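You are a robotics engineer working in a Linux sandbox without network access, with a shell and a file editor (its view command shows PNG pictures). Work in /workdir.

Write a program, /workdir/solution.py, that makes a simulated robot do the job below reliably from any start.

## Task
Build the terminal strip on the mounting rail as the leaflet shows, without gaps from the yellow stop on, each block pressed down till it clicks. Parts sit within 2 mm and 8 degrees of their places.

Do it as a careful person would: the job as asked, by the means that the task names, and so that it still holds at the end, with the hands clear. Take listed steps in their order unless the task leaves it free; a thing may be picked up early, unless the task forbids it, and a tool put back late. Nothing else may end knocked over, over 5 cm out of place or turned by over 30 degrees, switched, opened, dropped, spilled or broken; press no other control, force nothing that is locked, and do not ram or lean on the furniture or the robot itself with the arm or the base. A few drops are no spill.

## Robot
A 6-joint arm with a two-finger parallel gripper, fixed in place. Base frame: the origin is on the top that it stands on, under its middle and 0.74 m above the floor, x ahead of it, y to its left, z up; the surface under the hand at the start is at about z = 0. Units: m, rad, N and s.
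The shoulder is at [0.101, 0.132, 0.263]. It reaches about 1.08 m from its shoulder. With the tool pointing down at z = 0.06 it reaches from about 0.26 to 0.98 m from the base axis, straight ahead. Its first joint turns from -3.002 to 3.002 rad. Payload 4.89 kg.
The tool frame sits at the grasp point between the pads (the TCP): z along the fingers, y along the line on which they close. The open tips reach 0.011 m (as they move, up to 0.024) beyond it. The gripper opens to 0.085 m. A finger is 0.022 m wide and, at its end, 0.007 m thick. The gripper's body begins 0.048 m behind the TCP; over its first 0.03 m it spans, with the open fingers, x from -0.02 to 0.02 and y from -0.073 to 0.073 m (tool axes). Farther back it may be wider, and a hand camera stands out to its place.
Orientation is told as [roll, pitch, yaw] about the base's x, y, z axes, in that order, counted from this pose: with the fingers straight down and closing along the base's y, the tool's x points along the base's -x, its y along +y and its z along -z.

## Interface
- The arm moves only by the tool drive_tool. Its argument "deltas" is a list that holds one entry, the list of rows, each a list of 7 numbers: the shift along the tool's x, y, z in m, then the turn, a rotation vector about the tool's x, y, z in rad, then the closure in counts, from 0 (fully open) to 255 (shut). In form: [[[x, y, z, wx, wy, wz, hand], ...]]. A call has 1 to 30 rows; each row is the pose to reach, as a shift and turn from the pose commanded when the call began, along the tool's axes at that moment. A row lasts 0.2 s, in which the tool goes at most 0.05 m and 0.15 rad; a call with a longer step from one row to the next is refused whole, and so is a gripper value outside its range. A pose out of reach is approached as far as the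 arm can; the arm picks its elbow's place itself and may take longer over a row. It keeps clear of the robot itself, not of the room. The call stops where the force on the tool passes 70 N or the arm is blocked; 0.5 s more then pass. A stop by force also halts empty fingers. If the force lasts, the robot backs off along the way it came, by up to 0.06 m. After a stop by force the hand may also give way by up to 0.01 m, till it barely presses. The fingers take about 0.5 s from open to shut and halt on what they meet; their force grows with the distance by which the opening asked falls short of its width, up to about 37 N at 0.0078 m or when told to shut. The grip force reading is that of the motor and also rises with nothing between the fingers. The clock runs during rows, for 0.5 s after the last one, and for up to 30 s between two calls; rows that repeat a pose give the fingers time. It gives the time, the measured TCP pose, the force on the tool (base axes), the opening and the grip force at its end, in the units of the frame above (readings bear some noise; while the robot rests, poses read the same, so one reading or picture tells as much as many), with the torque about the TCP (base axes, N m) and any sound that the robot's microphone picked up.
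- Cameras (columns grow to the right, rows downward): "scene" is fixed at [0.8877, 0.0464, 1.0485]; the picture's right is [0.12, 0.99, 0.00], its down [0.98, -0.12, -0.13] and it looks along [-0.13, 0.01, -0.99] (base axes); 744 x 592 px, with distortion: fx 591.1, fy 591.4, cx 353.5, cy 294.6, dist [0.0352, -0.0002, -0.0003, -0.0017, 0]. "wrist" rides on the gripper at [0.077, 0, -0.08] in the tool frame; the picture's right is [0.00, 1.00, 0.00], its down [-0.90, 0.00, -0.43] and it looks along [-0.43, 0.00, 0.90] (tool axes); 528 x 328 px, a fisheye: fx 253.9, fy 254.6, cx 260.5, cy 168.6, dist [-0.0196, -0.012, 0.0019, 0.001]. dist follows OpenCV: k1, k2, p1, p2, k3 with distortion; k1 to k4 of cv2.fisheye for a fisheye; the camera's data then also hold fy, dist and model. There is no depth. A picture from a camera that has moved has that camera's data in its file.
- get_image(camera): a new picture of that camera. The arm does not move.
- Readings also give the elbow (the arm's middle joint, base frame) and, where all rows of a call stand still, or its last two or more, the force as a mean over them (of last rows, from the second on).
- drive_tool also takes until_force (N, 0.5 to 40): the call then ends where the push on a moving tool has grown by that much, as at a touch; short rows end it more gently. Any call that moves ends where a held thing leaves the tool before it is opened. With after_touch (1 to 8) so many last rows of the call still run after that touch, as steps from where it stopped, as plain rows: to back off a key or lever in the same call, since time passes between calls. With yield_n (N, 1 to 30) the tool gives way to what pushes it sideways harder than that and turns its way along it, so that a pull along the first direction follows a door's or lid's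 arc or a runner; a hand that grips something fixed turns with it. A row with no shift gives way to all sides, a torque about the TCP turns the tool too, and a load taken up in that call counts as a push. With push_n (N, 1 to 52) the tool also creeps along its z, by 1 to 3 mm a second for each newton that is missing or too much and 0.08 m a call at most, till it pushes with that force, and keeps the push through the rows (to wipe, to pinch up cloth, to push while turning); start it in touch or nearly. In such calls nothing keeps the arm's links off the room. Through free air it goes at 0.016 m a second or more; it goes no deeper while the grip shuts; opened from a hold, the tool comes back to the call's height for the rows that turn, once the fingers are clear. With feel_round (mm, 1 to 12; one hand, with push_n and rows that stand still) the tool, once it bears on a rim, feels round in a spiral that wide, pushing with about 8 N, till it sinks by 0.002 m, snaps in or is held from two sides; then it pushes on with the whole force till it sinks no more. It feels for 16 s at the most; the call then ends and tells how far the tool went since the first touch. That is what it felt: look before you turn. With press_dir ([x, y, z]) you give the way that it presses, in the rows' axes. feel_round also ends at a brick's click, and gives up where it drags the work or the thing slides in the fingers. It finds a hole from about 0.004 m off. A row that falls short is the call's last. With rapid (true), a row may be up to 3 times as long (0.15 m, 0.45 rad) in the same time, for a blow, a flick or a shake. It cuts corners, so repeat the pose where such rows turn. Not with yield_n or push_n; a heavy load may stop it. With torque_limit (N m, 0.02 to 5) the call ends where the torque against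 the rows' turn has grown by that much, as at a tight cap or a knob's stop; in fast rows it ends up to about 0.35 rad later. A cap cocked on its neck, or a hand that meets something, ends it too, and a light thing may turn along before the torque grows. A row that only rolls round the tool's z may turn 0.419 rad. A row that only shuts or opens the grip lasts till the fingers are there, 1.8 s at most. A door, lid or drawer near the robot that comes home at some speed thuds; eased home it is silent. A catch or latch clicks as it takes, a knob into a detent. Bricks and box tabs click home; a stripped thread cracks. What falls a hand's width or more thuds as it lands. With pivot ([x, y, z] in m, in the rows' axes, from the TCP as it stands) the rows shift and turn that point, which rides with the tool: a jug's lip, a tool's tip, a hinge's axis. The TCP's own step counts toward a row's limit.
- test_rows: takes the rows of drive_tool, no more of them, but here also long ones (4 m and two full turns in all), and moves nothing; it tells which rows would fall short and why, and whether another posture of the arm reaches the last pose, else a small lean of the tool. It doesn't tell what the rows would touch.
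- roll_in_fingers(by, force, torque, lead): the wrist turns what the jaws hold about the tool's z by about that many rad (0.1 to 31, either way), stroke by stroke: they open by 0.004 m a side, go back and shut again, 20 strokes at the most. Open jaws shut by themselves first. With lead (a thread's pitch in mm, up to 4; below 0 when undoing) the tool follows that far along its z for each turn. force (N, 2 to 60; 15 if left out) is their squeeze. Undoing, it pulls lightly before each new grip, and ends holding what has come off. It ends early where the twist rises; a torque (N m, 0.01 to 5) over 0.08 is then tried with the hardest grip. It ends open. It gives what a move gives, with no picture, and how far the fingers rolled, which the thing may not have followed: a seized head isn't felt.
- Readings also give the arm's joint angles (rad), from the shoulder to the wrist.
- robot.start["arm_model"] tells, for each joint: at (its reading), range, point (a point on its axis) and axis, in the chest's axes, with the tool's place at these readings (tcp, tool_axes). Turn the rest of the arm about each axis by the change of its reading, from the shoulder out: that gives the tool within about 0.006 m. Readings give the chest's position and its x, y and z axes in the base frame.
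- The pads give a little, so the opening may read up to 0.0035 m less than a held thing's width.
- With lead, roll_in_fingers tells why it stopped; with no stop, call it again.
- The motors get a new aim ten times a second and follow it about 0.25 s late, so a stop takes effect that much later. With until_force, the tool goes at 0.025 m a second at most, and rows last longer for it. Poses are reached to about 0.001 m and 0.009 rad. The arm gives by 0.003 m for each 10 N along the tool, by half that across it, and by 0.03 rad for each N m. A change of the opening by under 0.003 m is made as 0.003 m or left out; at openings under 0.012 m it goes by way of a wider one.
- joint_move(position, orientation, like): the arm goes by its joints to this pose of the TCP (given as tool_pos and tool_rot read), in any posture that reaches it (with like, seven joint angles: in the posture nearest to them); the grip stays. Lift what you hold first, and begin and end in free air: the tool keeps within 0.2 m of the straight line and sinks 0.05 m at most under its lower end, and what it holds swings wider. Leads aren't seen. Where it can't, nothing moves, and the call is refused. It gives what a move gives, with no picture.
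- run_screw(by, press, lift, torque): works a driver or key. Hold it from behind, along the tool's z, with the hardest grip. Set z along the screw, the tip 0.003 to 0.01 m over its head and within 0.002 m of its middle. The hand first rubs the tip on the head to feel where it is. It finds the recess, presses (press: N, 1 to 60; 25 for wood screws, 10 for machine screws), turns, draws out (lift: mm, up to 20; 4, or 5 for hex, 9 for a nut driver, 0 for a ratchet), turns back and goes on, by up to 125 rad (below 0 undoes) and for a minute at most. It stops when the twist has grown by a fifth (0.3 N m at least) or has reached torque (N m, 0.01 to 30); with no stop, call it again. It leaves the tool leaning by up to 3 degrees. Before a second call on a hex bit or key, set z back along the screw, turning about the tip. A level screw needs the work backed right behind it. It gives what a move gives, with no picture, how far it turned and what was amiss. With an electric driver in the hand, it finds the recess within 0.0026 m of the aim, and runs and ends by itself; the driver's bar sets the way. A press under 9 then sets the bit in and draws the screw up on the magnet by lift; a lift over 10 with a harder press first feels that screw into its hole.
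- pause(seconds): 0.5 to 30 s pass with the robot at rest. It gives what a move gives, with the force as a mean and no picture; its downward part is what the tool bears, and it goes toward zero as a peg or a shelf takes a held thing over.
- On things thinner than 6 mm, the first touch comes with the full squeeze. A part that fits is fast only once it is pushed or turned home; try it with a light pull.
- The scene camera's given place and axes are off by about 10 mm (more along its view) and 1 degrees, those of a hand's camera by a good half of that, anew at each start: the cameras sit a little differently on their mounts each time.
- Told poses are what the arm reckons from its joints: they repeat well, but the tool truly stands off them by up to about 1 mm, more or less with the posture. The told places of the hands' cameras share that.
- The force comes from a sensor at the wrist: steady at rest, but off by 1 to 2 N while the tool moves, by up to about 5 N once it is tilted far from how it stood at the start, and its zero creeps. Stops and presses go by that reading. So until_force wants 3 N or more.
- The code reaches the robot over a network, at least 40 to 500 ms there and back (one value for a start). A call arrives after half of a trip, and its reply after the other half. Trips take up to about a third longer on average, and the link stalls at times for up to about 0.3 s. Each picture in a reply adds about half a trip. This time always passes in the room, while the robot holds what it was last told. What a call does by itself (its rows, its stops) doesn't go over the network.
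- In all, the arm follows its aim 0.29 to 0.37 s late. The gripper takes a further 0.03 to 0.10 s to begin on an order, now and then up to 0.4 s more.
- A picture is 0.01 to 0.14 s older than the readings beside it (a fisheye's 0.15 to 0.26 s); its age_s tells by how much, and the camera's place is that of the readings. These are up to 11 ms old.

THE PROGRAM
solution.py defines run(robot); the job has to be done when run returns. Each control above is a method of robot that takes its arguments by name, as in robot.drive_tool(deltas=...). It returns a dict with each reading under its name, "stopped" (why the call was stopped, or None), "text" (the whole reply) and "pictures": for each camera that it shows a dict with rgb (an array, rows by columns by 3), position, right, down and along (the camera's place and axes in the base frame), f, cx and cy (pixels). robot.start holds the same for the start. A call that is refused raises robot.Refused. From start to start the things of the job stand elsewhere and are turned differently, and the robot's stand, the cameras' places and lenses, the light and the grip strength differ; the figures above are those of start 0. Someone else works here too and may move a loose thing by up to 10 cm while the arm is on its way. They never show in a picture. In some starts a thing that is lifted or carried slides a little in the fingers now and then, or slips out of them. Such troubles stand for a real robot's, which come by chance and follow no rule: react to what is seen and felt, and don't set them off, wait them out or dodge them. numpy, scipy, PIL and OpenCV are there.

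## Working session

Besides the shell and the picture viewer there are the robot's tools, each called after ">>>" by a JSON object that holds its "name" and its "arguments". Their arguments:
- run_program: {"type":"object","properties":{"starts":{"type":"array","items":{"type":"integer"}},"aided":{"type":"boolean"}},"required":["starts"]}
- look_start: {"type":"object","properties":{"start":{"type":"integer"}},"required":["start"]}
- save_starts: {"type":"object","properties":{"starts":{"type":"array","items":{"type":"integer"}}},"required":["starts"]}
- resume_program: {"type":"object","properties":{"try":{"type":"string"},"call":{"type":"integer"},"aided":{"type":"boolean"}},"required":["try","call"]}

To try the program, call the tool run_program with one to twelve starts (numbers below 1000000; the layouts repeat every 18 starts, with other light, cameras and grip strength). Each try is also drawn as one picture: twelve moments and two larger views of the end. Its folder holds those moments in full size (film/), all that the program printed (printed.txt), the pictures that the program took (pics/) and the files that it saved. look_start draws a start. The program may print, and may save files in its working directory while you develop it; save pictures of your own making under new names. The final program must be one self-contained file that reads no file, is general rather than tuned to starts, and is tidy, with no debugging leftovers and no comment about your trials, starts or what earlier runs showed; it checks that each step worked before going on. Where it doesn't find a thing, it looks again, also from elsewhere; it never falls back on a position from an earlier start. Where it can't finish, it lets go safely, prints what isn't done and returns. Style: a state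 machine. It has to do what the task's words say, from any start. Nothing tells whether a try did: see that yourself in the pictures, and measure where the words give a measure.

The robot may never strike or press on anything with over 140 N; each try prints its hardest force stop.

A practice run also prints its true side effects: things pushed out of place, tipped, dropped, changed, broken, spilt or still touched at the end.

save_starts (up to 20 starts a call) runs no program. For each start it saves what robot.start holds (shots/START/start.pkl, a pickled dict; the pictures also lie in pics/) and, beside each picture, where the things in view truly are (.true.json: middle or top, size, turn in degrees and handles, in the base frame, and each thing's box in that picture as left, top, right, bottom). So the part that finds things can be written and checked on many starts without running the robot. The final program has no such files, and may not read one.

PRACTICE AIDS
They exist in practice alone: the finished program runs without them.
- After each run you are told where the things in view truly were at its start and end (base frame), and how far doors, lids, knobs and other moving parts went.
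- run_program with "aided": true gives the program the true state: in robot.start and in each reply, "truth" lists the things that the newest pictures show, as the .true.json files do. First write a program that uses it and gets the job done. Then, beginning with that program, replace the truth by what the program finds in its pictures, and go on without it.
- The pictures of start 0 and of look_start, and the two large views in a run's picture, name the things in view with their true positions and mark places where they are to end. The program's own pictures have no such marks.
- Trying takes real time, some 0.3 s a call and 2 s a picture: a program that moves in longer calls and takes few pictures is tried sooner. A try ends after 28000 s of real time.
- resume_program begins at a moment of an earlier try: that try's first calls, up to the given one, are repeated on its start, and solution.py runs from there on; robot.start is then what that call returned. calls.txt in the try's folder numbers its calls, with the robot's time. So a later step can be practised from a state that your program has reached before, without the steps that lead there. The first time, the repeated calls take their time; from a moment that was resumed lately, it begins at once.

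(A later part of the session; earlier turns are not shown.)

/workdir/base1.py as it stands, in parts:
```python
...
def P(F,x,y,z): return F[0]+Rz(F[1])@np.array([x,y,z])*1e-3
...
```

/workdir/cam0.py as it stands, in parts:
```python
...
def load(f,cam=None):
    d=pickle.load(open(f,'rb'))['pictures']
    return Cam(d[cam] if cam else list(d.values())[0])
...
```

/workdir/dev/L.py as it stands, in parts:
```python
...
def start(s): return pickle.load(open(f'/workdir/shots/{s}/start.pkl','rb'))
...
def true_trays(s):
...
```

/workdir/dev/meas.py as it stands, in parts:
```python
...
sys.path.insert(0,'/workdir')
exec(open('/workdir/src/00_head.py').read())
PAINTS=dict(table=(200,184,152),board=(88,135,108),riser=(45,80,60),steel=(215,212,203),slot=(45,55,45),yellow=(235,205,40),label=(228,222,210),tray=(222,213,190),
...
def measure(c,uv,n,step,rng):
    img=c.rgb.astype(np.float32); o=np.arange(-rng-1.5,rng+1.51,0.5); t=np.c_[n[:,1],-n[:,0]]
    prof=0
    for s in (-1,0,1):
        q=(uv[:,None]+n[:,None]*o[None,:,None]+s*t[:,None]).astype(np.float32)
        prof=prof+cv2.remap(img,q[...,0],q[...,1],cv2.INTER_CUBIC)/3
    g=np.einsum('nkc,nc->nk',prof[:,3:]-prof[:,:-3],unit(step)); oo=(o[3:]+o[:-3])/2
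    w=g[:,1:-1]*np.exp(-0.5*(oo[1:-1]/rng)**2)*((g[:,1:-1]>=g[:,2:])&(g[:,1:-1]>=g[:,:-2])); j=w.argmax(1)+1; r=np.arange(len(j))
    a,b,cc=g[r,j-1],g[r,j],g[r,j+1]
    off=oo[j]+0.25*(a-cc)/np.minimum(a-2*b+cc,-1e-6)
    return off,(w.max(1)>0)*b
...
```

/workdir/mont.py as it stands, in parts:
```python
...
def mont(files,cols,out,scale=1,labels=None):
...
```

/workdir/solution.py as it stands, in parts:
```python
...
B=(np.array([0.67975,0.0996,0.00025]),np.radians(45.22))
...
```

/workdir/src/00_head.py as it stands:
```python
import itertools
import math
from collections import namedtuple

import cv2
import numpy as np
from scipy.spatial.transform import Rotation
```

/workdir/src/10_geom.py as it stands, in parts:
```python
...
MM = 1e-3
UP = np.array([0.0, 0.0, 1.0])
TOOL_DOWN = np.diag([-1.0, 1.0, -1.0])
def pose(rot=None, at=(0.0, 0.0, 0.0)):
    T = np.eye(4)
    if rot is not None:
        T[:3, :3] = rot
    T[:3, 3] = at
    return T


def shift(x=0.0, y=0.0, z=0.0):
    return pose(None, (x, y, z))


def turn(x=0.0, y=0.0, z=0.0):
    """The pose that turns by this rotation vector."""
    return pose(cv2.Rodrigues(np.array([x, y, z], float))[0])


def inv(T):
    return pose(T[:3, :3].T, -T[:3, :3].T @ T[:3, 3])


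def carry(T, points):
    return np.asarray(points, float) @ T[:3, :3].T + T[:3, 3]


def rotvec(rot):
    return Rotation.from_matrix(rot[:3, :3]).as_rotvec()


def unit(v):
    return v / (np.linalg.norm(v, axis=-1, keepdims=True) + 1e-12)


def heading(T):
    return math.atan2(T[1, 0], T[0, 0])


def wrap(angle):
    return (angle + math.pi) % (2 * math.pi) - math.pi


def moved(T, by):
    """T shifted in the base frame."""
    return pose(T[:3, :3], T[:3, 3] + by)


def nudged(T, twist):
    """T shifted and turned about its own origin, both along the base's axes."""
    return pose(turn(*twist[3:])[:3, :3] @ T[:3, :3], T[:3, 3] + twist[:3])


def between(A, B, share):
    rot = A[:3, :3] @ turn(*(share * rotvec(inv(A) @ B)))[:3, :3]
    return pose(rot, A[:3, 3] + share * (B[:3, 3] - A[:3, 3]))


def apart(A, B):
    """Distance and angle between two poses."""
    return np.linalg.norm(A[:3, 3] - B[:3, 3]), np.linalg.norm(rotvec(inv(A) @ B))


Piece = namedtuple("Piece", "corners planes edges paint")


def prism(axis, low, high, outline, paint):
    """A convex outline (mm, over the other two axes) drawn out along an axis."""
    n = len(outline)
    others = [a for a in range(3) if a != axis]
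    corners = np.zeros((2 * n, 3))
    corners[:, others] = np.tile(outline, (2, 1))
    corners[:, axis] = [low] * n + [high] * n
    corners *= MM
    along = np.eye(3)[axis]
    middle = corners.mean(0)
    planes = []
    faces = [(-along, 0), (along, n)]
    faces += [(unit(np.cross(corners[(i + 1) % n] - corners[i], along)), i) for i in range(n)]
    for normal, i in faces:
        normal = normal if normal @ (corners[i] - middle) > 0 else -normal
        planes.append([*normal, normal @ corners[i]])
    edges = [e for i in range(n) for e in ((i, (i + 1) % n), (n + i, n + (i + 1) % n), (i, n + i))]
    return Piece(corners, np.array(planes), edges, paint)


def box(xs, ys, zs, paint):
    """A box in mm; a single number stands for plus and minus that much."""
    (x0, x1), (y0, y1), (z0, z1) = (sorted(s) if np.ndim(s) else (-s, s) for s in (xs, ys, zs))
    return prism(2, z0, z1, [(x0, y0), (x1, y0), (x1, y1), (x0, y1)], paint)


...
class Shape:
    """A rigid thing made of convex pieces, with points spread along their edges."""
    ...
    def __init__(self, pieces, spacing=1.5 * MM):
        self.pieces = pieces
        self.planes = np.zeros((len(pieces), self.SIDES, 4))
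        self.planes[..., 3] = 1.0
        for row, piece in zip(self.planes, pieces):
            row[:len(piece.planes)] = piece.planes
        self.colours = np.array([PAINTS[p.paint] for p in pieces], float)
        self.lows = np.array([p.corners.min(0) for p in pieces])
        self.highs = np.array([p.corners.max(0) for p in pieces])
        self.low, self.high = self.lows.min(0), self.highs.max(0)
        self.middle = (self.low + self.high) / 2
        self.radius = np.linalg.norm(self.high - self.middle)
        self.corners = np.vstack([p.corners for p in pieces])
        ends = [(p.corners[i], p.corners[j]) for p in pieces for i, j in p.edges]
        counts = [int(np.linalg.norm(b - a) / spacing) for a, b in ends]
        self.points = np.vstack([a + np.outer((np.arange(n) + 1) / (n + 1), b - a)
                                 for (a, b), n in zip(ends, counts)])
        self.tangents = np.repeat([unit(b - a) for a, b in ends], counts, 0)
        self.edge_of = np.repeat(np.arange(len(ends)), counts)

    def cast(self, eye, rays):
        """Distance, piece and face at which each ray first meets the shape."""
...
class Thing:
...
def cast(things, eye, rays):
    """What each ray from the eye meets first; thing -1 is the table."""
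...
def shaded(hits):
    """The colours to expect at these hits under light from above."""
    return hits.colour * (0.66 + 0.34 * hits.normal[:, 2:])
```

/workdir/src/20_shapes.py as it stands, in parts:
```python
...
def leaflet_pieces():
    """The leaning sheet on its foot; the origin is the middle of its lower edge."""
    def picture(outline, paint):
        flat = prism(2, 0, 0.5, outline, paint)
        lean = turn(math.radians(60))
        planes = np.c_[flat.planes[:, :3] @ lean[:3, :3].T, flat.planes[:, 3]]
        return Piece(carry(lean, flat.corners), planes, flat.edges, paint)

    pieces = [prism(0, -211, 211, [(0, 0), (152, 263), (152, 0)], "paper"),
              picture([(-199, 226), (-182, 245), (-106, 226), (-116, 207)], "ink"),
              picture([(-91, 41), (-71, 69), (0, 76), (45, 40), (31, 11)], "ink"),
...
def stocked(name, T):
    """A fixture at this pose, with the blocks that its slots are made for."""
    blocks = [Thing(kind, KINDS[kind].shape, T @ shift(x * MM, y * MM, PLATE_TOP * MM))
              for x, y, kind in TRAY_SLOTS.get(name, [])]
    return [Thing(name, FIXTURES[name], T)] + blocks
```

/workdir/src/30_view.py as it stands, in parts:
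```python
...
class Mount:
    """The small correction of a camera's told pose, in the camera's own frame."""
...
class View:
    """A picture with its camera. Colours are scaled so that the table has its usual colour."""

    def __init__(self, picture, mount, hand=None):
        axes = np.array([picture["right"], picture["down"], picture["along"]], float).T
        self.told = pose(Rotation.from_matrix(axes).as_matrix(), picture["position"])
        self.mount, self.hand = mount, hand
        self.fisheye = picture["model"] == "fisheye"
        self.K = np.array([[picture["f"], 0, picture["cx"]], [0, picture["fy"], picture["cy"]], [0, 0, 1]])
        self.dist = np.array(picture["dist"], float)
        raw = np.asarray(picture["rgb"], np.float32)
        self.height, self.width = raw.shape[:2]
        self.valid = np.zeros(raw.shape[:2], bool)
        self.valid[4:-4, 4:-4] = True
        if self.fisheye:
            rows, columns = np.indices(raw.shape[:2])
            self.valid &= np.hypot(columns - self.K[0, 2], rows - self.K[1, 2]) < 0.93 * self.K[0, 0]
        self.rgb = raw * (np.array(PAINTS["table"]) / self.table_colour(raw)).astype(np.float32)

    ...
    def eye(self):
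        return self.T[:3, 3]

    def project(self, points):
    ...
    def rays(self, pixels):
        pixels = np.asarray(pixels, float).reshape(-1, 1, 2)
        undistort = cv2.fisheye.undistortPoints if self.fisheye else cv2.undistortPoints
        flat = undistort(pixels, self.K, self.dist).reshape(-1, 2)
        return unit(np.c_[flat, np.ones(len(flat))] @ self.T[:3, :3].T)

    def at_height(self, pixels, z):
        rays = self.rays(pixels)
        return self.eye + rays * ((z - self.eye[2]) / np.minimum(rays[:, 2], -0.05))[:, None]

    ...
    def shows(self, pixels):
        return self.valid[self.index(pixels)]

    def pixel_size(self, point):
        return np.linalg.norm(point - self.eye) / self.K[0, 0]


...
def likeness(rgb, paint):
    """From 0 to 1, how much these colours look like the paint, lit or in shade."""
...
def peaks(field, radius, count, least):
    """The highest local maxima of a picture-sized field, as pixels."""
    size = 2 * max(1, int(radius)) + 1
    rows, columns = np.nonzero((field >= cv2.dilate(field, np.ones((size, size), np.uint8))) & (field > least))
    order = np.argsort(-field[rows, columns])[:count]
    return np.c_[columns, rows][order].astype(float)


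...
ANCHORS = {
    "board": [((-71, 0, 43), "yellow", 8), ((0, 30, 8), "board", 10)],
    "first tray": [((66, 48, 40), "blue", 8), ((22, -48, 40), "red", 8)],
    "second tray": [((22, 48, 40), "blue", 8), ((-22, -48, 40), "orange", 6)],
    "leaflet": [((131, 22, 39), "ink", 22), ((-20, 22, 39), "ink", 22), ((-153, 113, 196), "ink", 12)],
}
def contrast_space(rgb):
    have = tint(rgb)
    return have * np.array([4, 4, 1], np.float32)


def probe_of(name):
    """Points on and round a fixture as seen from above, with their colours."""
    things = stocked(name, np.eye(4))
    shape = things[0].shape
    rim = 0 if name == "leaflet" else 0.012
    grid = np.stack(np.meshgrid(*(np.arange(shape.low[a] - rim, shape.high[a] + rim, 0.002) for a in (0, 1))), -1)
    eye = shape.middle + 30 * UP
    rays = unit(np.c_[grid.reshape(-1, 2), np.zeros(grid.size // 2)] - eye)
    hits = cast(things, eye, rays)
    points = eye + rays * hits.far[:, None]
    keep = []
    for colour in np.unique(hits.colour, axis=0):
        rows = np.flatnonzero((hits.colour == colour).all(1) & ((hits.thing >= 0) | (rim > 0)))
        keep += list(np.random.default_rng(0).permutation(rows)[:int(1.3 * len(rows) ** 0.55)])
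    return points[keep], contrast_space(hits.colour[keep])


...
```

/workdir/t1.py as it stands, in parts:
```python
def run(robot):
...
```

View /workdir/start0/pics/000_scene.png

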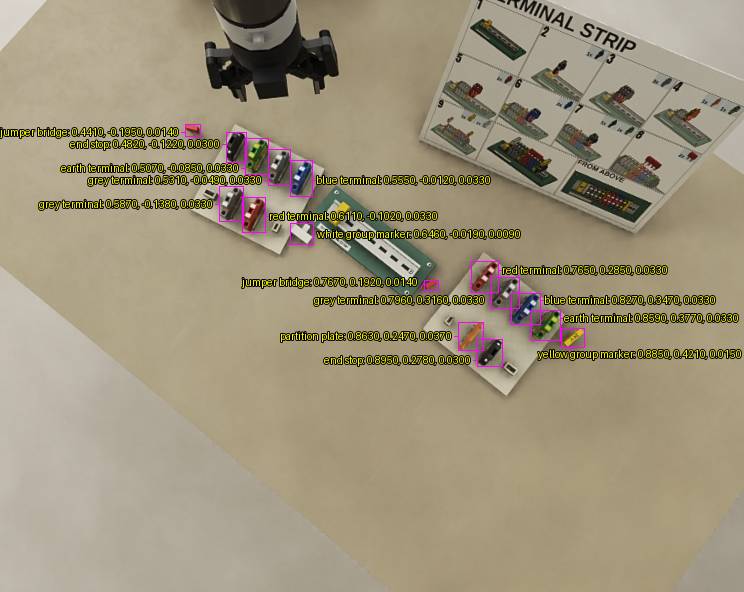

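```bash
cd /workdir; cat mont.py; ls runs runs/005* runs/008* runs/010*; cat t1.py; python -c "
import pickle
d=pickle.load(open('shots/0/start.pkl','rb'))
print(d.keys()); print(d['text']); print(d['arm_model']); print({k:(v if k!='rgb' else v.shape) for k,v in d['pictures']['wrist'].items()})"
```

```text
import cv2,sys,numpy as np
def mont(files,cols,out,scale=1,labels=None):
    ims=[cv2.imread(f) if isinstance(f,str) else f for f in files]
    if scale!=1: ims=[cv2.resize(i,None,fx=scale,fy=scale,interpolation=cv2.INTER_CUBIC if scale>1 else cv2.INTER_AREA) for i in ims]
    h=max(i.shape[0] for i in ims);w=max(i.shape[1] for i in ims)
    rows=(len(ims)+cols-1)//cols
    o=np.zeros((rows*h,cols*w,3),np.uint8)
    for k,i in enumerate(ims):
        y,x=(k//cols)*h,(k%cols)*w
        o[y:y+i.shape[0],x:x+i.shape[1]]=i
        if labels: cv2.putText(o,str(labels[k]),(x+4,y+18),0,0.6,(255,0,255),2)
    cv2.imwrite(out,o)
runs:
002_start1
003_start0
004_start0
005_start0
007_start0
008_start0
009_start0
010_start0

runs/005_start0:
a0.pkl
a1.pkl
a10.pkl
a2.pkl
a3.pkl
a4.pkl
a5.pkl
a6.pkl
a7.pkl
a8.pkl
a9.pkl
b0.pkl
b1.pkl
b10.pkl
b2.pkl
b3.pkl
b4.pkl
b5.pkl
b6.pkl
b7.pkl
b8.pkl
b9.pkl
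c0.pkl
c1.pkl
c2.pkl
c3.pkl
c4.pkl
c5.pkl
calls.txt
film
film.png
pics
printed.txt
solution.py

runs/008_start0:
calls.txt
film
film.png
pics
printed.txt
solution.py
top1.pkl
top2.pkl

runs/010_start0:
calls.txt
film
film.png
pics
printed.txt
q.npy
solution.py
def run(robot):
    a=Arm(robot)
    a.go([0.68,0.1,0.15],down(0.8),hold=2)
    p0=a.p.copy(); rng=np.random.default_rng(0); D=[]
    def rec(t): D.append([t,*a.p,*R2rpy(a.R),*a.mp(),*a.last['tool_rot']])
    for k in range(60):
        a.go(p0+rng.uniform(-0.004,0.004,3),rpy2R(np.array([0,0,0.8])+rng.uniform(-0.02,0.02,3)),hold=2); rec(0)
    for k in range(30):
        a.go(p0+rng.uniform(-0.001,0.001,3),rpy2R(np.array([0,0,0.8])+rng.uniform(-0.005,0.005,3)),hold=2); rec(1)
    for k in range(10):
        a.go(p0+[0,0,0.02],down(0.8)); a.go(p0,hold=2); rec(2)
    np.save('q.npy',D)
dict_keys(['stopped', 'text', 'clock', 'tool_pos', 'tool_rot', 'contact_force', 'wrist_torque', 'gripper_width', 'grasp_force', 'joint angles', 'elbow', 'chest position', 'chest axes', 'pictures', 'arm_model'])
clock: 0.0
tool_pos: [0.54, -0.0075, 0.3444]
tool_rot: [0.0, -0.001, 0.0]
contact_force: [0.0, 0.0, 0.0]
wrist_torque: [0.0, 0.0, 0.0]
gripper_width: 0.0853
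grasp_force: 0.1
joint angles: [-0.298, -0.042, 0.0, 1.874, 1.833, 1.571, -0.298]
elbow: [0.045, 0.0123, 0.6879]
chest position: [-0.0001, -0.0001, 0.263]
chest axes: [[1.0, 0.0, 0.0], [0.0, 1.0, 0.0], [0.0, 0.0, 1.0]]
{'at': [-0.29845, -0.04189, 0.0, 1.87413, 1.83329, 1.57027, -0.29897], 'range': [[-2.96706, 2.96706], [-1.65806, 1.95477], [0.0, 0.0], [0.03491, 2.86234], [-1.15192, 4.76475], [-2.96706, 2.96706], [-3.05433, 3.05433]], 'point': [[0.06, 0.0, 0.0], [0.1006, 0.1319, 0.0], [0.1006, 0.1319, 0.0], [0.045, 0.0119, 0.4247], [0.407, -0.0994, 0.3234], [0.4443, 0.022, 0.3234], [0.54, -0.0074, 0.2235]], 'axis': [[0.0, 0.0, 1.0], [0.294, 0.9558, 0.0], [0.0, 0.0, 0.0], [0.294, 0.9558, 0.0], [-0.294, -0.9558, 0.0], [-0.9558, 0.294, -0.0011], [0.0012, 0.0001, -1.0]], 'slides': [False, False, False, False, False, False, False], 'tcp': [0.5402, -0.0074, 0.0814], 'tool_axes': [[-1.0, -0.0006, -0.0012], [-0.0006, 1.0, 0.0001], [0.0012, 0.0001, -1.0]]}
{'position': array([ 0.4635, -0.0074,  0.424 ]), 'right': array([-7.0e-04,  1.0e+00, -1.4e-03]), 'down': array([0.9016, 0.0013, 0.4326]), 'along': array([ 4.326e-01, -9.000e-04, -9.016e-01]), 'f': 253.9, 'cx': 260.5, 'cy': 168.6, 'fy': 254.6, 'dist': array([-0.0196, -0.012 ,  0.0019,  0.001 ]), 'model': 'fisheye', 'age_s': 0.222, 'rgb': (328, 528, 3)}
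```

```bash
cd /workdir; cat > src/40_arm.py <<'EOF'
# ------------------------------------------------------------------- the arm

SHOULDER = np.array([0.06, 0.0, 0.263])     # on the first joint's axis
UPPER_ARM, FOREARM, WRIST_SIDE, WRIST_DROP, WRIST_TO_TCP = 0.425, 0.392, 0.134, 0.1, 0.242
CAMERA_AT = np.array([0.077, 0.0, -0.08])
CAMERA_ALONG = unit(np.array([-0.4326, 0.0, 0.9016]))
FULLY_OPEN = 85.0

# The first joint, the tool's lean in and across the arm's plane, the last joint,
# and the points through which the links run.
Posture = namedtuple("Posture", "angles elbow wrist bend head")


def posture(T):
    """The elbow-up posture that puts the tool at T, or None if it is out of easy reach."""
    x, z = T[:3, 0], T[:3, 2]
    head = T[:3, 3] - WRIST_TO_TCP * z
    dx, dy, _ = head - SHOULDER
    if math.hypot(dx, dy) < 0.24:
        return None
    swing = math.atan2(dy, dx) - math.asin(WRIST_SIDE / math.hypot(dx, dy))
    out, side = np.array([[math.cos(swing), math.sin(swing), 0], [-math.sin(swing), math.cos(swing), 0]])
    lean, sway = math.atan2(-z @ out, -z[2]), -math.asin(z @ side)
    back = math.sin(lean) * UP - math.cos(lean) * out
    bend = head + WRIST_DROP * back
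    wrist = bend - WRIST_SIDE * side
    roll = math.atan2(x @ np.cross(z, back), x @ back)
    ahead, above = (wrist - SHOULDER) @ out, wrist[2] - SHOULDER[2]
    cosine = (ahead ** 2 + above ** 2 - UPPER_ARM ** 2 - FOREARM ** 2) / (2 * UPPER_ARM * FOREARM)
    if not -0.88 < cosine < 0.965 or abs(roll) > 2.98 or abs(sway) > 1.15 or abs(swing) > 2.8:
        return None
    fold = math.acos(cosine)
    rise = math.atan2(ahead, above) - math.atan2(FOREARM * math.sin(fold), UPPER_ARM + FOREARM * cosine)
    if not 0.1 < rise + fold - lean < 3.1:
        return None
    elbow = SHOULDER + UPPER_ARM * (math.sin(rise) * out + math.cos(rise) * UP)
    return Posture(np.array([swing, lean, sway, roll]), elbow, wrist, bend, head)


def wrist_rotation(swing, lean, sway, roll):
    return (turn(0, 0, swing) @ turn(0, lean, 0) @ turn(-sway, 0, 0) @ pose(TOOL_DOWN) @ turn(0, 0, roll))[:3, :3]
EOF
cd dev; python - <<'EOF'
from L import *
for s in range(36):
    d=start(s); T=pose(Rotation.from_euler('xyz',d['tool_rot']).as_matrix()@TOOL_DOWN,d['tool_pos']); p=posture(T); q=d['joint angles']
    c=d['pictures']['scene']; a=np.array(c['along']); P=np.array(c['position']); hit=P-a*P[2]/a[2]
    print(s,np.round(p.angles-[q[0],q[1]+q[3]-q[4],q[5]-np.pi/2,q[6]],3),np.round((p.elbow-d['elbow'])*1e3),'cam',P,hit[:2],c['f'],c['rgb'].shape[:2]) if s%2==0 else None
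q=np.load('../runs/010_start0/q.npy')
rng=np.random.default_rng(0)
for i in range(5):
    T=moved(turn(*rng.normal(size=3)*0.4)@pose(TOOL_DOWN),[0.7,0.1,0.1]); p=posture(T)
    if p: print(np.abs(wrist_rotation(*p.angles)-T[:3,:3]).max(),p.angles)
EOF
```

```text
0 [-0.  0. -0. -0.] [-2. -7. -0.] cam [0.89 0.05 1.05] [0.75 0.06] 591.1 (592, 744)
2 [ 0.  0. -0.  0.] [-5. -5.  0.] cam [0.82 0.04 1.32] [ 0.55 -0.46] 820.5 (592, 744)
4 [ 0. -0. -0. -0.] [ 6. -3. -0.] cam [0.35 0.48 1.02] [0.53 0.42] 682.8 (592, 744)
6 [-0.  0. -0. -0.] [-2. -7.  0.] cam [ 0.71 -0.44  1.  ] [ 0.61 -0.17] 640.0 (592, 744)
8 [-0. -0. -0. -0.] [ 0. -7. -0.] cam [0.46 0.5  1.  ] [0.48 0.37] 546.0 (592, 744)
10 [ 0.  0. -0.  0.] [-6. -4.  0.] cam [ 0.42 -0.75  1.01] [ 0.57 -0.4 ] 625.6 (592, 744)
12 [-0.  0.  0. -0.] [-1. -7. -1.] cam [ 0.51 -0.69  1.3 ] [ 0.68 -0.25] 820.5 (592, 744)
14 [ 0.  0. -0.  0.] [-1. -6. -0.] cam [0.31 0.56 0.99] [0.55 0.32] 734.0 (592, 744)
16 [-0. -0.  0. -0.] [ 1. -7. -0.] cam [0.34 0.7  1.01] [0.51 0.42] 604.8 (592, 744)
18 [-0. -0.  0. -0.] [ 1. -7. -0.] cam [ 0.88 -0.    1.04] [0.65 0.12] 574.5 (592, 744)
20 [-0. -0. -0. -0.] [-7. -1. -0.] cam [ 0.5  -0.19  1.05] [ 0.53 -0.33] 697.4 (592, 744)
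22 [-0.  0. -0. -0.] [ 5. -6.  0.] cam [0.65 0.7  0.97] [0.5  0.39] 641.8 (592, 744)
24 [ 0. -0.  0. -0.] [-4. -6. -0.] cam [ 0.63 -0.38  1.01] [ 0.65 -0.2 ] 606.2 (592, 744)
26 [ 0. -0. -0. -0.] [ 3. -6. -0.] cam [0.53 0.65 0.96] [0.48 0.35] 597.5 (592, 744)
28 [ 0.  0. -0. -0.] [-1. -6. -1.] cam [ 0.49 -0.67  1.05] [ 0.56 -0.44] 613.2 (592, 744)
30 [ 0. -0.  0.  0.] [-6. -2. -0.] cam [ 0.57 -0.61  0.99] [ 0.63 -0.25] 746.7 (592, 744)
32 [ 0.  0. -0. -0.] [ 5. -4.  0.] cam [0.52 0.62 1.  ] [0.58 0.24] 792.1 (592, 744)
34 [ 0.  0. -0. -0.] [ 4. -6. -0.] cam [0.64 0.91 1.33] [0.51 0.45] 782.9 (592, 744)
1.1102230246251565e-16 [-0.08 -0.04 -0.06 -0.33]
1.1102230246251565e-16 [-0.08 -0.21 -0.07 -0.22]
2.220446049250313e-16 [-0.23  0.46 -0.47 -0.05]
3.3306690738754696e-16 [ 0.14 -0.2   0.53  0.07]
1.1102230246251565e-16 [0.22 0.47 0.83 0.97]
```

```bash
cd /workdir; ls runs/008_start0/film; python -c "
import cv2,glob
from mont import mont
f=sorted(glob.glob('runs/008_start0/film/*'))
print(cv2.imread(f[0]).shape)
mont([f[2],f[-1]],2,'v/a.png',0.7)"; grep -n "" runs/008_start0/calls.txt | tail -5
```

```text
00_0s.png
01_18s.png
02_34s.png
03_51s.png
04_68s.png
05_84s.png
06_106s.png
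07_126s.png
08_150s.png
09_176s.png
10_207s.png
11_233s.png
(400, 640, 3)
167:167 229.4 s get_image
168:168 230.8 s drive_tool
169:169 232.3 s drive_tool
170:170 232.4 s get_image
171:171 232.6 s get_image
```

View /workdir/v/a.png

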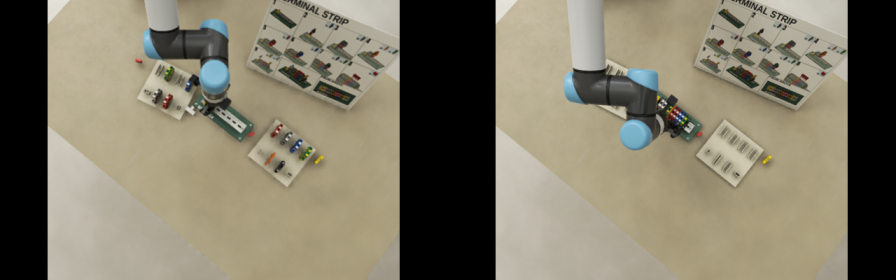

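```bash
cd /workdir; python - <<'EOF'
import re
p='src/10_geom.py'; s=open(p).read()
s=s.replace('''Piece = namedtuple("Piece", "corners planes edges paint")
''','''# A convex solid; frame holds the axes along which a box fits it best.
Piece = namedtuple("Piece", "corners planes edges paint frame")
Boxes = namedtuple("Boxes", "centres axes halves")
''')
s=s.replace("return Piece(corners, np.array(planes), edges, paint)","return Piece(corners, np.array(planes), edges, paint, np.eye(3))")
s=s.replace('''        self.corners = np.vstack([p.corners for p in pieces])
''','''        self.corners = np.vstack([p.corners for p in pieces])
        spans = [(p.frame, p.corners @ p.frame) for p in pieces]
        self.boxes = Boxes(np.array([frame @ (c.min(0) + c.max(0)) / 2 for frame, c in spans]),
                           np.array([frame.T for frame, _ in spans]),
                           np.array([np.ptp(c, axis=0) / 2 for _, c in spans]))
''')
s+='''
def boxes_of(things, margin=0.0):
    parts = [(carry(t.T, t.shape.boxes.centres), t.shape.boxes.axes @ t.T[:3, :3].T, t.shape.boxes.halves + margin)
             for t in things]
    return joined(parts)


def joined(groups):
    return Boxes(*(np.concatenate(column) for column in zip(*groups)))


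def gap_between(a, b, enough=0.02):
    """The least distance between two sets of boxes (below 0 where they overlap), up to enough."""
    reach_a, reach_b = (np.einsum("nij,ni->nj", np.abs(s.axes), s.halves) for s in (a, b))
    offsets = b.centres[None] - a.centres[:, None]
    i, j = np.nonzero((np.abs(offsets) - reach_a[:, None] - reach_b[None]).max(2) < enough)
    if len(i) == 0:
        return enough
    crossed = np.cross(a.axes[i][:, :, None], b.axes[j][:, None]).reshape(-1, 9, 3)
    lines = np.concatenate([a.axes[i], b.axes[j], unit(crossed)], 1)
    spread = sum((np.abs(lines @ s.axes[k].transpose(0, 2, 1)) * s.halves[k][:, None]).sum(2)
                 for s, k in ((a, i), (b, j)))
    gaps = np.abs((lines * offsets[i, j][:, None]).sum(2)) - spread
    gaps[:, 6:][np.linalg.norm(crossed, axis=2) < 1e-6] = -np.inf
    return min(enough, gaps.max(1).min())

'''
open(p,'w').write(s)
p='src/20_shapes.py'; s=open(p).read()
s=s.replace('''    def picture(outline, paint):
        flat = prism(2, 0, 0.5, outline, paint)
        lean = turn(math.radians(60))
        planes = np.c_[flat.planes[:, :3] @ lean[:3, :3].T, flat.planes[:, 3]]
        return Piece(carry(lean, flat.corners), planes, flat.edges, paint)

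    pieces = [prism(0, -211, 211, [(0, 0), (152, 263), (152, 0)], "paper"),
''','''    lean = turn(math.radians(60))[:3, :3]

    def picture(outline, paint):
        flat = prism(2, 0, 0.5, outline, paint)
        planes = np.c_[flat.planes[:, :3] @ lean.T, flat.planes[:, 3]]
        return Piece(flat.corners @ lean.T, planes, flat.edges, paint, lean)

    pieces = [prism(0, -211, 211, [(0, 0), (152, 263), (152, 0)], "paper")._replace(frame=lean),
''')
open(p,'w').write(s)
p='src/00_head.py'; s=open(p).read()
s=s.replace("import itertools\n","import functools\nimport itertools\n")
open(p,'w').write(s)
EOF
cat >> src/40_arm.py <<'EOF'


def fingertip(width):
    """How far (mm) the fingertips reach beyond the TCP at this opening (mm)."""
    return math.sqrt(57.5 ** 2 - (width / 2 - 5.7) ** 2) - 33


@functools.lru_cache(maxsize=None)
def finger_shape(narrow, wide):
    """The room that the fingers take while they move between two openings (mm)."""
    tip, root = fingertip(narrow), fingertip(wide)
    pieces = []
    for s in (1, -1):
        pieces += [box(11, (s * narrow / 2, s * (wide / 2 + 7.5)), (tip - 20, tip), "hand"),
                   box(11, (s * narrow / 2, s * (wide / 2 + 14)), (root - 37.5, tip - 20), "hand"),
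                   box(14, (s * narrow / 2, s * (wide / 2 + 33)), (-50, tip - 37.5), "hand")]
    return Shape(pieces, 20 * MM)


PALM = Shape([box(22, 73, (-78, -48), "hand"), box(44, 65, (-170, -78), "hand"), box(48, 48, (-300, -170), "hand"),
              box((44, 104), 20, (-124, -68), "hand"), box((-78, -44), 38, (-148, -82), "hand")], 50 * MM)
LINKS = [Shape([box(radius, radius, (-radius, length / MM + radius), "hand")], 0.1)
         for radius, length in ((62, UPPER_ARM), (55, FOREARM), (58, WRIST_SIDE), (55, WRIST_DROP))]


def hand_things(T, narrow, wide=None):
    return [Thing("hand", finger_shape(round(narrow, 1), round(wide or narrow, 1)), T), Thing("hand", PALM, T)]


def link_things(stance):
    side = unit(stance.bend - stance.wrist)
    ends = [(SHOULDER + 0.138 * side, stance.elbow + 0.138 * side), (stance.elbow, stance.wrist),
            (stance.wrist, stance.bend), (stance.bend, stance.head)]
    things = []
    for shape, (a, b) in zip(LINKS, ends):
        z = unit(b - a)
        x = side if abs(side @ z) < 0.5 else np.cross(side, UP)
        things.append(Thing("arm", shape, pose(np.c_[x, np.cross(z, x), z], a)))
    return things


class Setback(Exception):
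    """A step did not work out; the text says how."""


class Arm:
    """Moves the tool to poses in the base frame.

    Rows count from the commanded pose, which the robot does not tell. A Kalman filter
    keeps track of it from the rows sent and the poses read.
    """

    READING_NOISE = np.diag([0.3 * MM] * 3 + [0.0026] * 3) ** 2

    def __init__(self, robot):
        self.robot = robot
        self.note(robot.start)
        self.closure = self.count_for(self.width)
        self.forget_aim()

    @staticmethod
    def count_for(width):
        return int(np.clip(round((85.3 - width) * 3), 0, 255))

    def note(self, reply):
        self.pose = pose(Rotation.from_euler("xyz", reply["tool_rot"]).as_matrix() @ TOOL_DOWN, reply["tool_pos"])
        self.width = reply["gripper_width"] / MM
        self.force = np.array(reply.get("mean force", reply["contact_force"]), float)
        self.clicked = "snap" in reply["text"] or "click" in reply["text"]
        self.stopped = reply["stopped"]

    def forget_aim(self):
        self.aim, self.doubt = self.pose, 100 * self.READING_NOISE

    def track_aim(self, goal):
        lever = np.eye(6)
        lever[:3, 3:] = np.cross(goal[:3, 3] - self.aim[:3, 3], np.eye(3))
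        self.aim, self.doubt = goal, lever @ self.doubt @ lever.T + 0.02 * self.READING_NOISE
        if np.linalg.norm(self.force - self.idle_force) > 3.5:
            return
        miss = np.r_[self.pose[:3, 3] - goal[:3, 3], rotvec(self.pose @ inv(goal))]
        if miss @ np.linalg.solve(self.doubt + self.READING_NOISE, miss) > 25:
            self.doubt = self.doubt + np.outer(miss, miss) * 10
        gain = self.doubt @ np.linalg.inv(self.doubt + self.READING_NOISE)
        self.aim, self.doubt = nudged(goal, gain @ miss), self.doubt - gain @ self.doubt

    def follow(self, poses, free=False, **guards):
        """Sends these poses as rows; tells whether all of them ran."""
        for first in range(0, len(poses), 30):
            chunk = poses[first:first + 30]
            steps = [inv(self.aim) @ T for T in chunk]
            rows = [[*map(float, step[:3, 3]), *map(float, rotvec(step)), self.closure] for step in steps]
            self.note(self.robot.drive_tool(deltas=[rows], **guards))
            if self.stopped:
                self.forget_aim()
                return False
            if free:
                self.idle_force = self.force
            self.track_aim(chunk[-1])
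        return True

    def line(self, goal, step=0.02, rest=0, **guards):
        far, angle = apart(self.aim, goal)
        n = max(1, math.ceil(max(far / step, angle / 0.1)))
        return self.follow([between(self.aim, goal, (k + 1) / n) for k in range(n)] + [goal] * rest, **guards)

    def grip(self, width):
        self.closure = self.count_for(width)
        return self.follow([self.aim])

    def picture(self, camera):
        reply = self.robot.get_image(camera=camera)
        self.note(reply)
        return reply["pictures"][camera]
EOF
sed -i 's/^        self.forget_aim()\n\n    @static/XX/' src/40_arm.py
python - <<'EOF'
p='/workdir/src/40_arm.py'; s=open(p).read()
s=s.replace('''        self.closure = self.count_for(self.width)
        self.forget_aim()
''','''        self.closure = self.count_for(self.width)
        self.idle_force = self.force
        self.forget_aim()
''')
open(p,'w').write(s)
EOF
cat > src/45_route.py <<'EOF'
# ------------------------------------------------------------ keeping clear

TABLE = Boxes(np.array([[0.6, 0.0, -0.5]]), np.eye(3)[None], np.array([[2.0, 2.0, 0.5]]))
LEAFLET_MARGIN = 0.012
TRAVEL_CLEARANCE = 0.008


def obstacles_of(things):
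    return joined([TABLE] + [boxes_of([t], LEAFLET_MARGIN * (t.kind == "leaflet")) for t in things])


def clearance(T, obstacles, narrow, wide=None, load=None, enough=0.02):
    """How far the robot stays from the obstacles with its tool at T; -1 if T is out of reach.

    The load is a held thing, with its pose in the tool's frame.
    """
    stance = posture(T)
    if stance is None:
        return -1.0
    things = hand_things(T, narrow, wide) + link_things(stance)
    if load:
        things.append(Thing(load.kind, load.shape, T @ load.T))
    return gap_between(boxes_of(things), obstacles, enough)


def rows_between(A, B):
    """Poses from A to B: straight for the TCP, and the way round that the wrist's joints allow."""
    a, b = posture(A), posture(B)
    if a is None or b is None:
        return None
    n = max(1, math.ceil(apart(A, B)[0] / 0.04))
    while True:
        shares = np.arange(n + 1) / n
        poses = [pose(wrist_rotation(*(a.angles + k * (b.angles - a.angles))), A[:3, 3] + k * (B[:3, 3] - A[:3, 3]))
                 for k in shares]
        widest = max(apart(p, q)[1] for p, q in zip(poses, poses[1:]))
        if widest < 0.13:
            return poses[1:]
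        n = math.ceil(n * widest / 0.125)


def route(A, B, obstacles, width, load=None):
    """Rows from A to B that keep clear of the obstacles, or None."""
    def clear(T):
        return clearance(T, obstacles, width, load=load, enough=TRAVEL_CLEARANCE)

    def via(T, height, reach):
        out = T[:3, 3] - SHOULDER
        out[2] = 0
        return moved(T, UP * max(0, height - T[2, 3]) - unit(out) * max(0, np.linalg.norm(out) - reach))

    needed = min(TRAVEL_CLEARANCE, clear(A), clear(B)) - 0.5 * MM
    ways = [[B]]
    for reach, height in itertools.product((1.2, 0.8, 0.6, 0.42), (0.12, 0.17, 0.24, 0.33, 0.42)):
        ways.append([via(A, height, reach), via(B, height, reach), B])
        ways.append([via(A, height, 1.2), via(A, height, reach), via(B, height, reach), via(B, height, 1.2), B])
    for way in ways:
        legs = [rows_between(P, Q) for P, Q in zip([A] + way, way) if max(apart(P, Q)) > 1e-9 or Q is B]
        if all(legs) and all(clear(T) >= needed for leg in legs for T in leg):
            return [T for leg in legs for T in leg + leg[-1:]]
    return None


def viewpoints(target, distance, start, wanted_yaw=None):
    """Tool poses that aim the wrist camera at the target, the handiest first."""
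    found = []
    now = posture(start)
    for yaw, pitch in itertools.product(np.radians(np.arange(0, 360, 15)), np.radians([0, 12, -15, -30])):
        rot = (turn(0, 0, yaw) @ turn(0, pitch, 0))[:3, :3] @ TOOL_DOWN
        T = pose(rot, target - rot @ (CAMERA_AT + distance * CAMERA_ALONG))
        stance = posture(T)
        if stance:
            cost = 2 * abs(pitch) + (0.15 * np.abs(stance.angles - now.angles).sum() if now else 0)
            found.append((cost + (0 if wanted_yaw is None else abs(wrap(yaw - wanted_yaw))), T))
    return [T for _, T in sorted(found, key=lambda f: f[0])]
EOF
cat > src/35_fit.py <<'EOF'
# ------------------------------------------------------ fitting poses to edges

# Edge points of a thing (in its own frame) and the lines on which a view shows them.
Marks = namedtuple("Marks", "view thing points pixels normals weights")


def expected_edges(view, thing, others, margin=1.5):
    """The thing's edge points that this view should show as a clean step in colour."""
    points = carry(thing.T, thing.shape.points)
    pixels = view.project(points)
    along = view.project(points + 1e-4 * thing.shape.tangents @ thing.T[:3, :3].T) - pixels
    rows = np.flatnonzero(view.shows(pixels) & (np.linalg.norm(along, axis=1) > 0.3e-4 / view.pixel_size(thing.middle)))
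    if len(rows) == 0:
        return rows, pixels[rows], pixels[rows], np.zeros((0, 3))
    pixels, normals = pixels[rows], unit(along[rows]) @ np.array([[0, 1], [-1, 0]])
    beside = pixels + normals * np.array([-margin, -0.15, 0.15, margin])[:, None, None]
    hits = cast([thing] + others + view.robot, view.eye, view.rays(beside))
    colours, far = shaded(hits).reshape(4, -1, 3), hits.far.reshape(4, -1)
    behind = far[1:3] - np.linalg.norm(points[rows] - view.eye, axis=1)
    slack = 0.4 * MM + 0.6 * view.pixel_size(thing.middle)
    steps = colours[2] - colours[1]
    size = np.linalg.norm(steps, axis=1)
    clutter = np.linalg.norm(colours[0] - colours[1], axis=1) + np.linalg.norm(colours[3] - colours[2], axis=1)
    on_robot = (hits.thing.reshape(4, -1) > len(others)).any(0)
    good = (np.abs(behind.min(0)) < slack) & (size > 22) & (clutter < 0.35 * size) & ~on_robot
    return rows[good], pixels[good], normals[good], steps[good]


def find_edges(view, thing, others, reach):
    """Looks up to reach pixels to either side of each expected edge point for its step."""
    rows, pixels, normals, steps = expected_edges(view, thing, others)
    if len(rows) == 0:
        return Marks(view, thing, steps, pixels, normals, np.zeros(0))
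    offsets = np.arange(-reach - 1.5, reach + 1.51, 0.5)
    across = pixels[:, None] + normals[:, None] * offsets[:, None]
    along = normals[:, None, ::-1] * [1, -1]
    profile = sum(cv2.remap(view.rgb, (across + k * along).astype(np.float32), None, cv2.INTER_CUBIC)
                  for k in (-1, 0, 1)) / 3
    rise = np.einsum("nkc,nc->nk", profile[:, 3:] - profile[:, :-3], unit(steps))
    at = (offsets[3:] + offsets[:-3])[1:-1] / 2
    before, middle, after = rise[:, :-2], rise[:, 1:-1], rise[:, 2:]
    scores = middle * np.exp(-0.5 * (at / reach) ** 2) * ((middle >= before) & (middle >= after))
    best = np.arange(len(rows)), scores.argmax(1)
    bend = np.minimum(before[best] - 2 * middle[best] + after[best], -1e-6)
    offset = at[best[1]] + np.clip(0.25 * (before[best] - after[best]) / bend, -0.25, 0.25)
    weights = np.where(scores[best] > 0, np.clip((middle[best] - 5) / 20, 0, 1), 0)
    return Marks(view, thing, thing.shape.points[rows], pixels + normals * offset[:, None], normals, weights)


def misses(marks):
    """By how many pixels each edge point misses its line."""
    return ((marks.view.project(carry(marks.thing.T, marks.points)) - marks.pixels) * marks.normals).sum(1)


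def edge_support(all_marks, tolerance=1.0):
    """The share of the expected edge points that are found where they should be."""
    found = sum((m.weights * np.exp(-0.5 * (misses(m) / tolerance) ** 2)).sum() for m in all_marks)
    return found / (sum(len(m.weights) for m in all_marks) + 5)


class Freedom:
    """Things that move as one, or a camera's mount, and how far they may stray (mm and rad)."""

    def __init__(self, members, shifts, turns, axes=None):
        self.members = members
        self.spread = np.r_[np.broadcast_to(shifts, 3) * MM, np.broadcast_to(turns, 3)]
        self.axes = np.eye(3) if axes is None else axes
        self.strayed = np.zeros(6)

    def slopes(self, marks, points, gradients):
        """How the marks' misses change with this freedom's six coordinates."""
        if marks.thing in self.members:
            origin, axes, sign = self.members[0].middle, self.axes, 1
        elif marks.view.mount in self.members:
            origin, axes, sign = marks.view.eye, marks.view.T[:3, :3], -1
        else:
            return np.zeros((len(points), 6))
        return sign * np.c_[gradients @ axes, np.cross(points - origin, gradients) @ axes]

    def move(self, twist):
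        self.strayed += twist
        first = self.members[0]
        if isinstance(first, Mount):
            first.T = first.T @ shift(*twist[:3]) @ turn(*twist[3:])
            return
        change = shift(*(first.middle + self.axes @ twist[:3])) @ turn(*self.axes @ twist[3:]) @ shift(*-first.middle)
        for thing in self.members:
            thing.T = change @ thing.T


def adjust(all_marks, freedoms, reach):
    """Moves the freedoms so that the edge points fall on their lines, disregarding strays."""
    all_marks = [m for m in all_marks if len(m.weights)]
    if not all_marks:
        return
    slopes = []
    for marks in all_marks:
        points = carry(marks.thing.T, marks.points)
        nearby = marks.view.project(points + 1e-5 * np.eye(3)[:, None]) - marks.view.project(points)
        gradients = (nearby * marks.normals).sum(2).T / 1e-5
        slopes.append(np.hstack([f.slopes(marks, points, gradients) for f in freedoms]))
    spread = np.concatenate([f.spread for f in freedoms])
    strayed = np.concatenate([f.strayed for f in freedoms]) / spread
    slopes, miss = np.vstack(slopes) * spread, np.concatenate([misses(m) for m in all_marks])
    weights = np.concatenate([m.weights for m in all_marks])
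    change = np.zeros(len(spread))
    for k in range(10):
        trust = weights / (1 + ((miss + slopes @ change) / max(0.4, 0.6 * reach * 0.75 ** k)) ** 2)
        change = -np.linalg.solve(slopes.T @ (slopes * trust[:, None]) + np.eye(len(spread)),
                                  slopes.T @ (trust * miss) + strayed)
    for freedom, twist in zip(freedoms, (change * spread).reshape(-1, 6)):
        freedom.move(twist)


def fit(views, freedom, others, reaches):
    """Fits things that move as one to the edges in these views; returns the last edges found."""
    things = freedom.members
    for reach in reaches:
        marks = [find_edges(view, thing, [t for t in things if t is not thing] + others, reach)
                 for view in views for thing in things]
        adjust(marks, [freedom], reach)
    return marks
EOF
python - <<'EOF'
p='/workdir/src/30_view.py'; s=open(p).read()
s=s.replace("def __init__(self, picture, mount, hand=None):","def __init__(self, picture, mount, robot=()):").replace("self.mount, self.hand = mount, hand","self.mount, self.robot = mount, list(robot)")
open(p,'w').write(s)
EOF
cat > build.sh <<'EOF'
#!/bin/bash
# usage: build.sh [extra files...]
cd /workdir; cat src/*.py "$@" > solution.py; python -m py_compile solution.py && wc -l solution.py
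EOF
chmod +x build.sh; ./build.sh
```

```text
960 solution.py
```

```bash
cd /workdir; python - <<'EOF'
p='/workdir/src/30_view.py'; s=open(p).read()
a=s.index('def probe_of(name):')
s=s[:a]+'''@functools.lru_cache(maxsize=None)
def probe_of(name, blur):
    """Points on and round a fixture as seen from above, with their colours blurred by so many mm."""
    things = stocked(name, np.eye(4))
    shape = things[0].shape
    rim = 0 if name == "leaflet" else 0.014
    xs, ys = (np.arange(shape.low[a] - rim, shape.high[a] + rim, 2 * MM) for a in (0, 1))
    grid = np.stack(np.meshgrid(xs, ys, [0.0]), -1).reshape(-1, 3)
    eye = shape.middle + 30 * UP
    rays = unit(grid - eye)
    hits = cast(things, eye, rays)
    blurred = cv2.GaussianBlur(hits.colour.reshape(len(ys), len(xs), 3), (0, 0), blur / 2).reshape(-1, 3)
    keep = []
    for colour in np.unique(hits.colour, axis=0):
        rows = np.flatnonzero((hits.colour == colour).all(1) & ((hits.thing >= 0) | (rim > 0)))
        keep += list(np.random.default_rng(0).permutation(rows)[:int(1.3 * len(rows) ** 0.55)])
    return (eye + rays * hits.far[:, None])[keep], contrast_space(blurred[keep])


def correlate(view, picture, valid, probe, places):
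    """How well the probe's colours match the picture with the fixture at each (x, y, yaw)."""
    points, colours = probe
    c, s = np.cos(places[:, 2:]), np.sin(places[:, 2:])
    world = np.stack([places[:, :1] + c * points[:, 0] - s * points[:, 1],
                      places[:, 1:2] + s * points[:, 0] + c * points[:, 1],
                      np.broadcast_to(points[:, 2], (len(places), len(points)))], -1)
    index = view.index(view.project(world))
    seen = valid[index][..., None].astype(np.float32)
    count = seen.sum(1, keepdims=True) + 1e-3
    have, want = (seen * (v - (v * seen).sum(1, keepdims=True) / count) for v in (picture[index], colours))
    norm = np.sqrt(((have ** 2).sum((1, 2)) + 0.01 * len(points)) * (want ** 2).sum((1, 2))) + 1e-6
    return (have * want).sum((1, 2)) / norm * (count[:, 0, 0] / len(points)) ** 0.35


def leaders(scores, features, count):
    """The best-scoring rows, leaving out any that lies within 1 of a better one in its features."""
    order = np.argsort(-scores)
    chosen = []
    while len(order) and len(chosen) < count:
        chosen.append(order[0])
        order = order[np.linalg.norm(features[order] - features[order[0]], axis=1) > 1]
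    return chosen


def anchored_places(view, valid, name):
    """Places (x, y, yaw) that put one of the fixture's anchors on a patch of its colour."""
    pixel = view.eye[2] / view.K[0, 0]
    yaws = np.radians(np.arange(0, 360, 7.5))
    places = [np.zeros((1, 3))]
    for point, paint, radius in ANCHORS[name]:
        x, y, z = np.array(point) * MM
        field = cv2.GaussianBlur((likeness(view.rgb, paint) * valid).astype(np.float32), (0, 0),
                                 0.7 * radius * MM / pixel)
        for spot in peaks(field, 2 * radius * MM / pixel, 14, 0.03):
            at = view.at_height(spot, z)[0]
            places.append(np.c_[at[0] - x * np.cos(yaws) + y * np.sin(yaws),
                                at[1] - x * np.sin(yaws) - y * np.cos(yaws), yaws])
    return np.vstack(places)


def search_fixture(view, name, others=(), near=None):
    """The best pose of a fixture in one picture, and its score (1 is perfect).

    What the other things cover is left out; near is a rough pose, if one is known.
    """
    valid = view.valid & (view.rendered(list(others)).thing < 0)
    random = np.random.default_rng(0)
    if near is None:
        places = anchored_places(view, valid, name)
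    else:
        places = [*near[:2, 3], heading(near)] + random.uniform(-1, 1, (1500, 3)) * [0.05, 0.05, 0.15]
    pixel = view.eye[2] / view.K[0, 0]
    for blur, keep, spread in ((7, 30, 10), (5, 16, 6), (4, 10, 4), (3, 6, 3), (2, 3, 2), (1.5, 2, 1), (1.5, 1, 0)):
        picture = contrast_space(cv2.GaussianBlur(view.rgb, (0, 0), max(0.6, blur * MM / pixel)))
        scores = correlate(view, picture, valid, probe_of(name, blur), places)
        features = np.c_[places[:, :2] / 0.02, np.cos(places[:, 2]) / 0.2, np.sin(places[:, 2]) / 0.2]
        best = places[leaders(scores, features, keep)]
        jitter = random.normal(size=(60, len(best), 3)) * spread * np.array([MM, MM, 0.007])
        places = np.vstack([best, (best + jitter).reshape(-1, 3)])
    x, y, yaw = best[0]
    return shift(x, y) @ turn(0, 0, yaw), float(scores.max())
'''
s=s.replace('''    def pixel_size(self, point):
''','''    @functools.cached_property
    def own_rays(self):
        """The rays of all pixels, in the camera's frame."""
        return self.rays(np.indices((self.height, self.width))[::-1].reshape(2, -1).T) @ self.T[:3, :3]

    def rendered(self, things):
        """What each pixel should show of these things and the robot."""
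        hits = cast(things + self.robot, self.eye, self.own_rays @ self.T[:3, :3].T)
        return Hits(*(field.reshape(self.height, self.width, *field.shape[1:]) for field in hits))

    def pixel_size(self, point):
''')
open(p,'w').write(s)
EOF
cat > dev/t_fix.py <<'EOF'
from L import *
for s in range(36):
    d=start(s); tt=true_trays(s); line=f'{s:2d}'; t0=time.time()
    a=Arm(type('R',(),dict(start=d)))
    v=View(d['pictures']['scene'],Mount(),hand_things(a.pose,85)+link_things(posture(a.pose))); r={}
    for n in ('first tray','second tray','board','leaflet'):
        T,sc=search_fixture(v,n,[Thing(k,FIXTURES[k],t) for k,t in r.items()]); r[n]=T
        line+=f' | {n[:6]} {sc:.2f}'
        if n in tt: line+=' %4.0f %3.0f'%(apart(T,tt[n])[0]*1e3,np.degrees(apart(T,tt[n])[1]))
        if n=='leaflet':
            q=inv(r['board'])@T; line+=' %4.0f %4.0f %3.0f'%(q[0,3]*1e3,q[1,3]*1e3,np.degrees(heading(q)))
    print(line,'%.1fs'%(time.time()-t0))
EOF
cd dev; python t_fix.py
```

```text
 0 | first  0.72   18   1 | second 0.77   15   1 | board 0.81 | leafle 0.71  147  259  14 2.1s
 1 | first  0.63    4   1 | second 0.61   11   1 | board 0.62 | leafle 0.74   35  215 -14 1.6s
 2 | first  0.77   19   0 | second 0.68   17   0 | board 0.68 | leafle 0.73   78  272   1 1.7s
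 3 | first  0.72   22   0 | second 0.71   21   2 | board 0.75 | leafle 0.62  -70  186   7 1.8s
 4 | first  0.74   32   2 | second 0.75   37   0 | board 0.79 | leafle 0.67   56  184 -11 1.7s
 5 | first  0.77   16   1 | second 0.67   14   1 | board 0.80 | leafle 0.70  103  262   1 1.8s
 6 | first  0.63   11   1 | second 0.82    8   0 | board 0.82 | leafle 0.72  -14  263   5 1.7s
 7 | first  0.74   18   0 | second 0.75   18   1 | board 0.82 | leafle 0.70  113  216   3 1.7s
 8 | first  0.79   21   1 | second 0.70   20   3 | board 0.76 | leafle 0.69  104  226  -3 1.8s
 9 | first  0.77   11   0 | second 0.73   14   2 | board 0.75 | leafle 0.71  -76  288   2 1.7s
10 | first  0.77   20   1 | second 0.70   30   1 | board 0.77 | leafle 0.58  -75  230   5 1.9s
11 | first  0.80   16   0 | second 0.57    4   2 | board 0.77 | leafle 0.70   89  248  -1 1.9s
12 | first  0.79   19   0 | second 0.73   23   1 | board 0.74 | leafle 0.72  109  228   5 1.8s
13 | first  0.75   30   1 | second 0.30  318   4 | board 0.71 | leafle 0.55  374 -304  83 1.8s
14 | first  0.69   13   2 | second 0.75   21   1 | board 0.78 | leafle 0.60   17  252   9 1.8s
15 | first  0.80   13   0 | second 0.63   22   0 | board 0.72 | leafle 0.72   42  230  -1 1.8s
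16 | first  0.72    7   1 | second 0.68   12   1 | board 0.75 | leafle 0.67  -77  259  -5 1.8s
17 | first  0.74   17   1 | second 0.69   25   1 | board 0.77 | leafle 0.70 -127  267   8 1.9s
18 | first  0.74   11   2 | second 0.77   17   1 | board 0.82 | leafle 0.73  147  253  15 1.8s
19 | first  0.79   12   0 | second 0.67   21   2 | board 0.71 | leafle 0.70   24  214 -15 1.7s
20 | first  0.75   22   0 | second 0.74   17   2 | board 0.81 | leafle 0.66   78  268   2 1.8s
21 | first  0.79   11   0 | second 0.65    9   3 | board 0.73 | leafle 0.71  -66  182   6 1.9s
22 | first  0.84    8   0 | second 0.61   23   1 | board 0.81 | leafle 0.73   59  179 -11 1.9s
23 | first  0.74   22   0 | second 0.73   14   0 | board 0.84 | leafle 0.63   93  252   4 1.7s
24 | first  0.66   15   1 | second 0.80   21   1 | board 0.79 | leafle 0.70  -11  258   4 2.0s
25 | first  0.77   15   2 | second 0.77   22   1 | board 0.78 | leafle 0.64  116  216   3 1.9s
26 | first  0.82   19   0 | second 0.28  247 107 | board 0.57 | leafle 0.69  106  215  -3 1.9s
27 | first  0.75   19   0 | second 0.77   23   1 | board 0.77 | leafle 0.69  -81  286   1 1.8s
28 | first  0.78    8   1 | second 0.74    4   1 | board 0.80 | leafle 0.70  -73  234   6 2.0s
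29 | first  0.73   12   1 | second 0.74   11   0 | board 0.79 | leafle 0.70   89  258  -3 1.8s
30 | first  0.77   25   0 | second 0.68   26   1 | board 0.71 | leafle 0.66  108  231   4 1.8s
31 | first  0.76   30   1 | second 0.64   36   1 | board 0.69 | leafle 0.74  124  252   1 2.0s
32 | first  0.80   20   1 | second 0.58   28   1 | board 0.73 | leafle 0.69   14  252   7 2.1s
33 | first  0.79   11   1 | second 0.74    3   3 | board 0.75 | leafle 0.63   37  226   1 1.8s
34 | first  0.79   14   1 | second 0.68   13   2 | board 0.74 | leafle 0.72  -80  263  -6 1.6s
35 | first  0.77   21   0 | second 0.67   32   0 | board 0.76 | leafle 0.70 -126  273   7 1.8s
```

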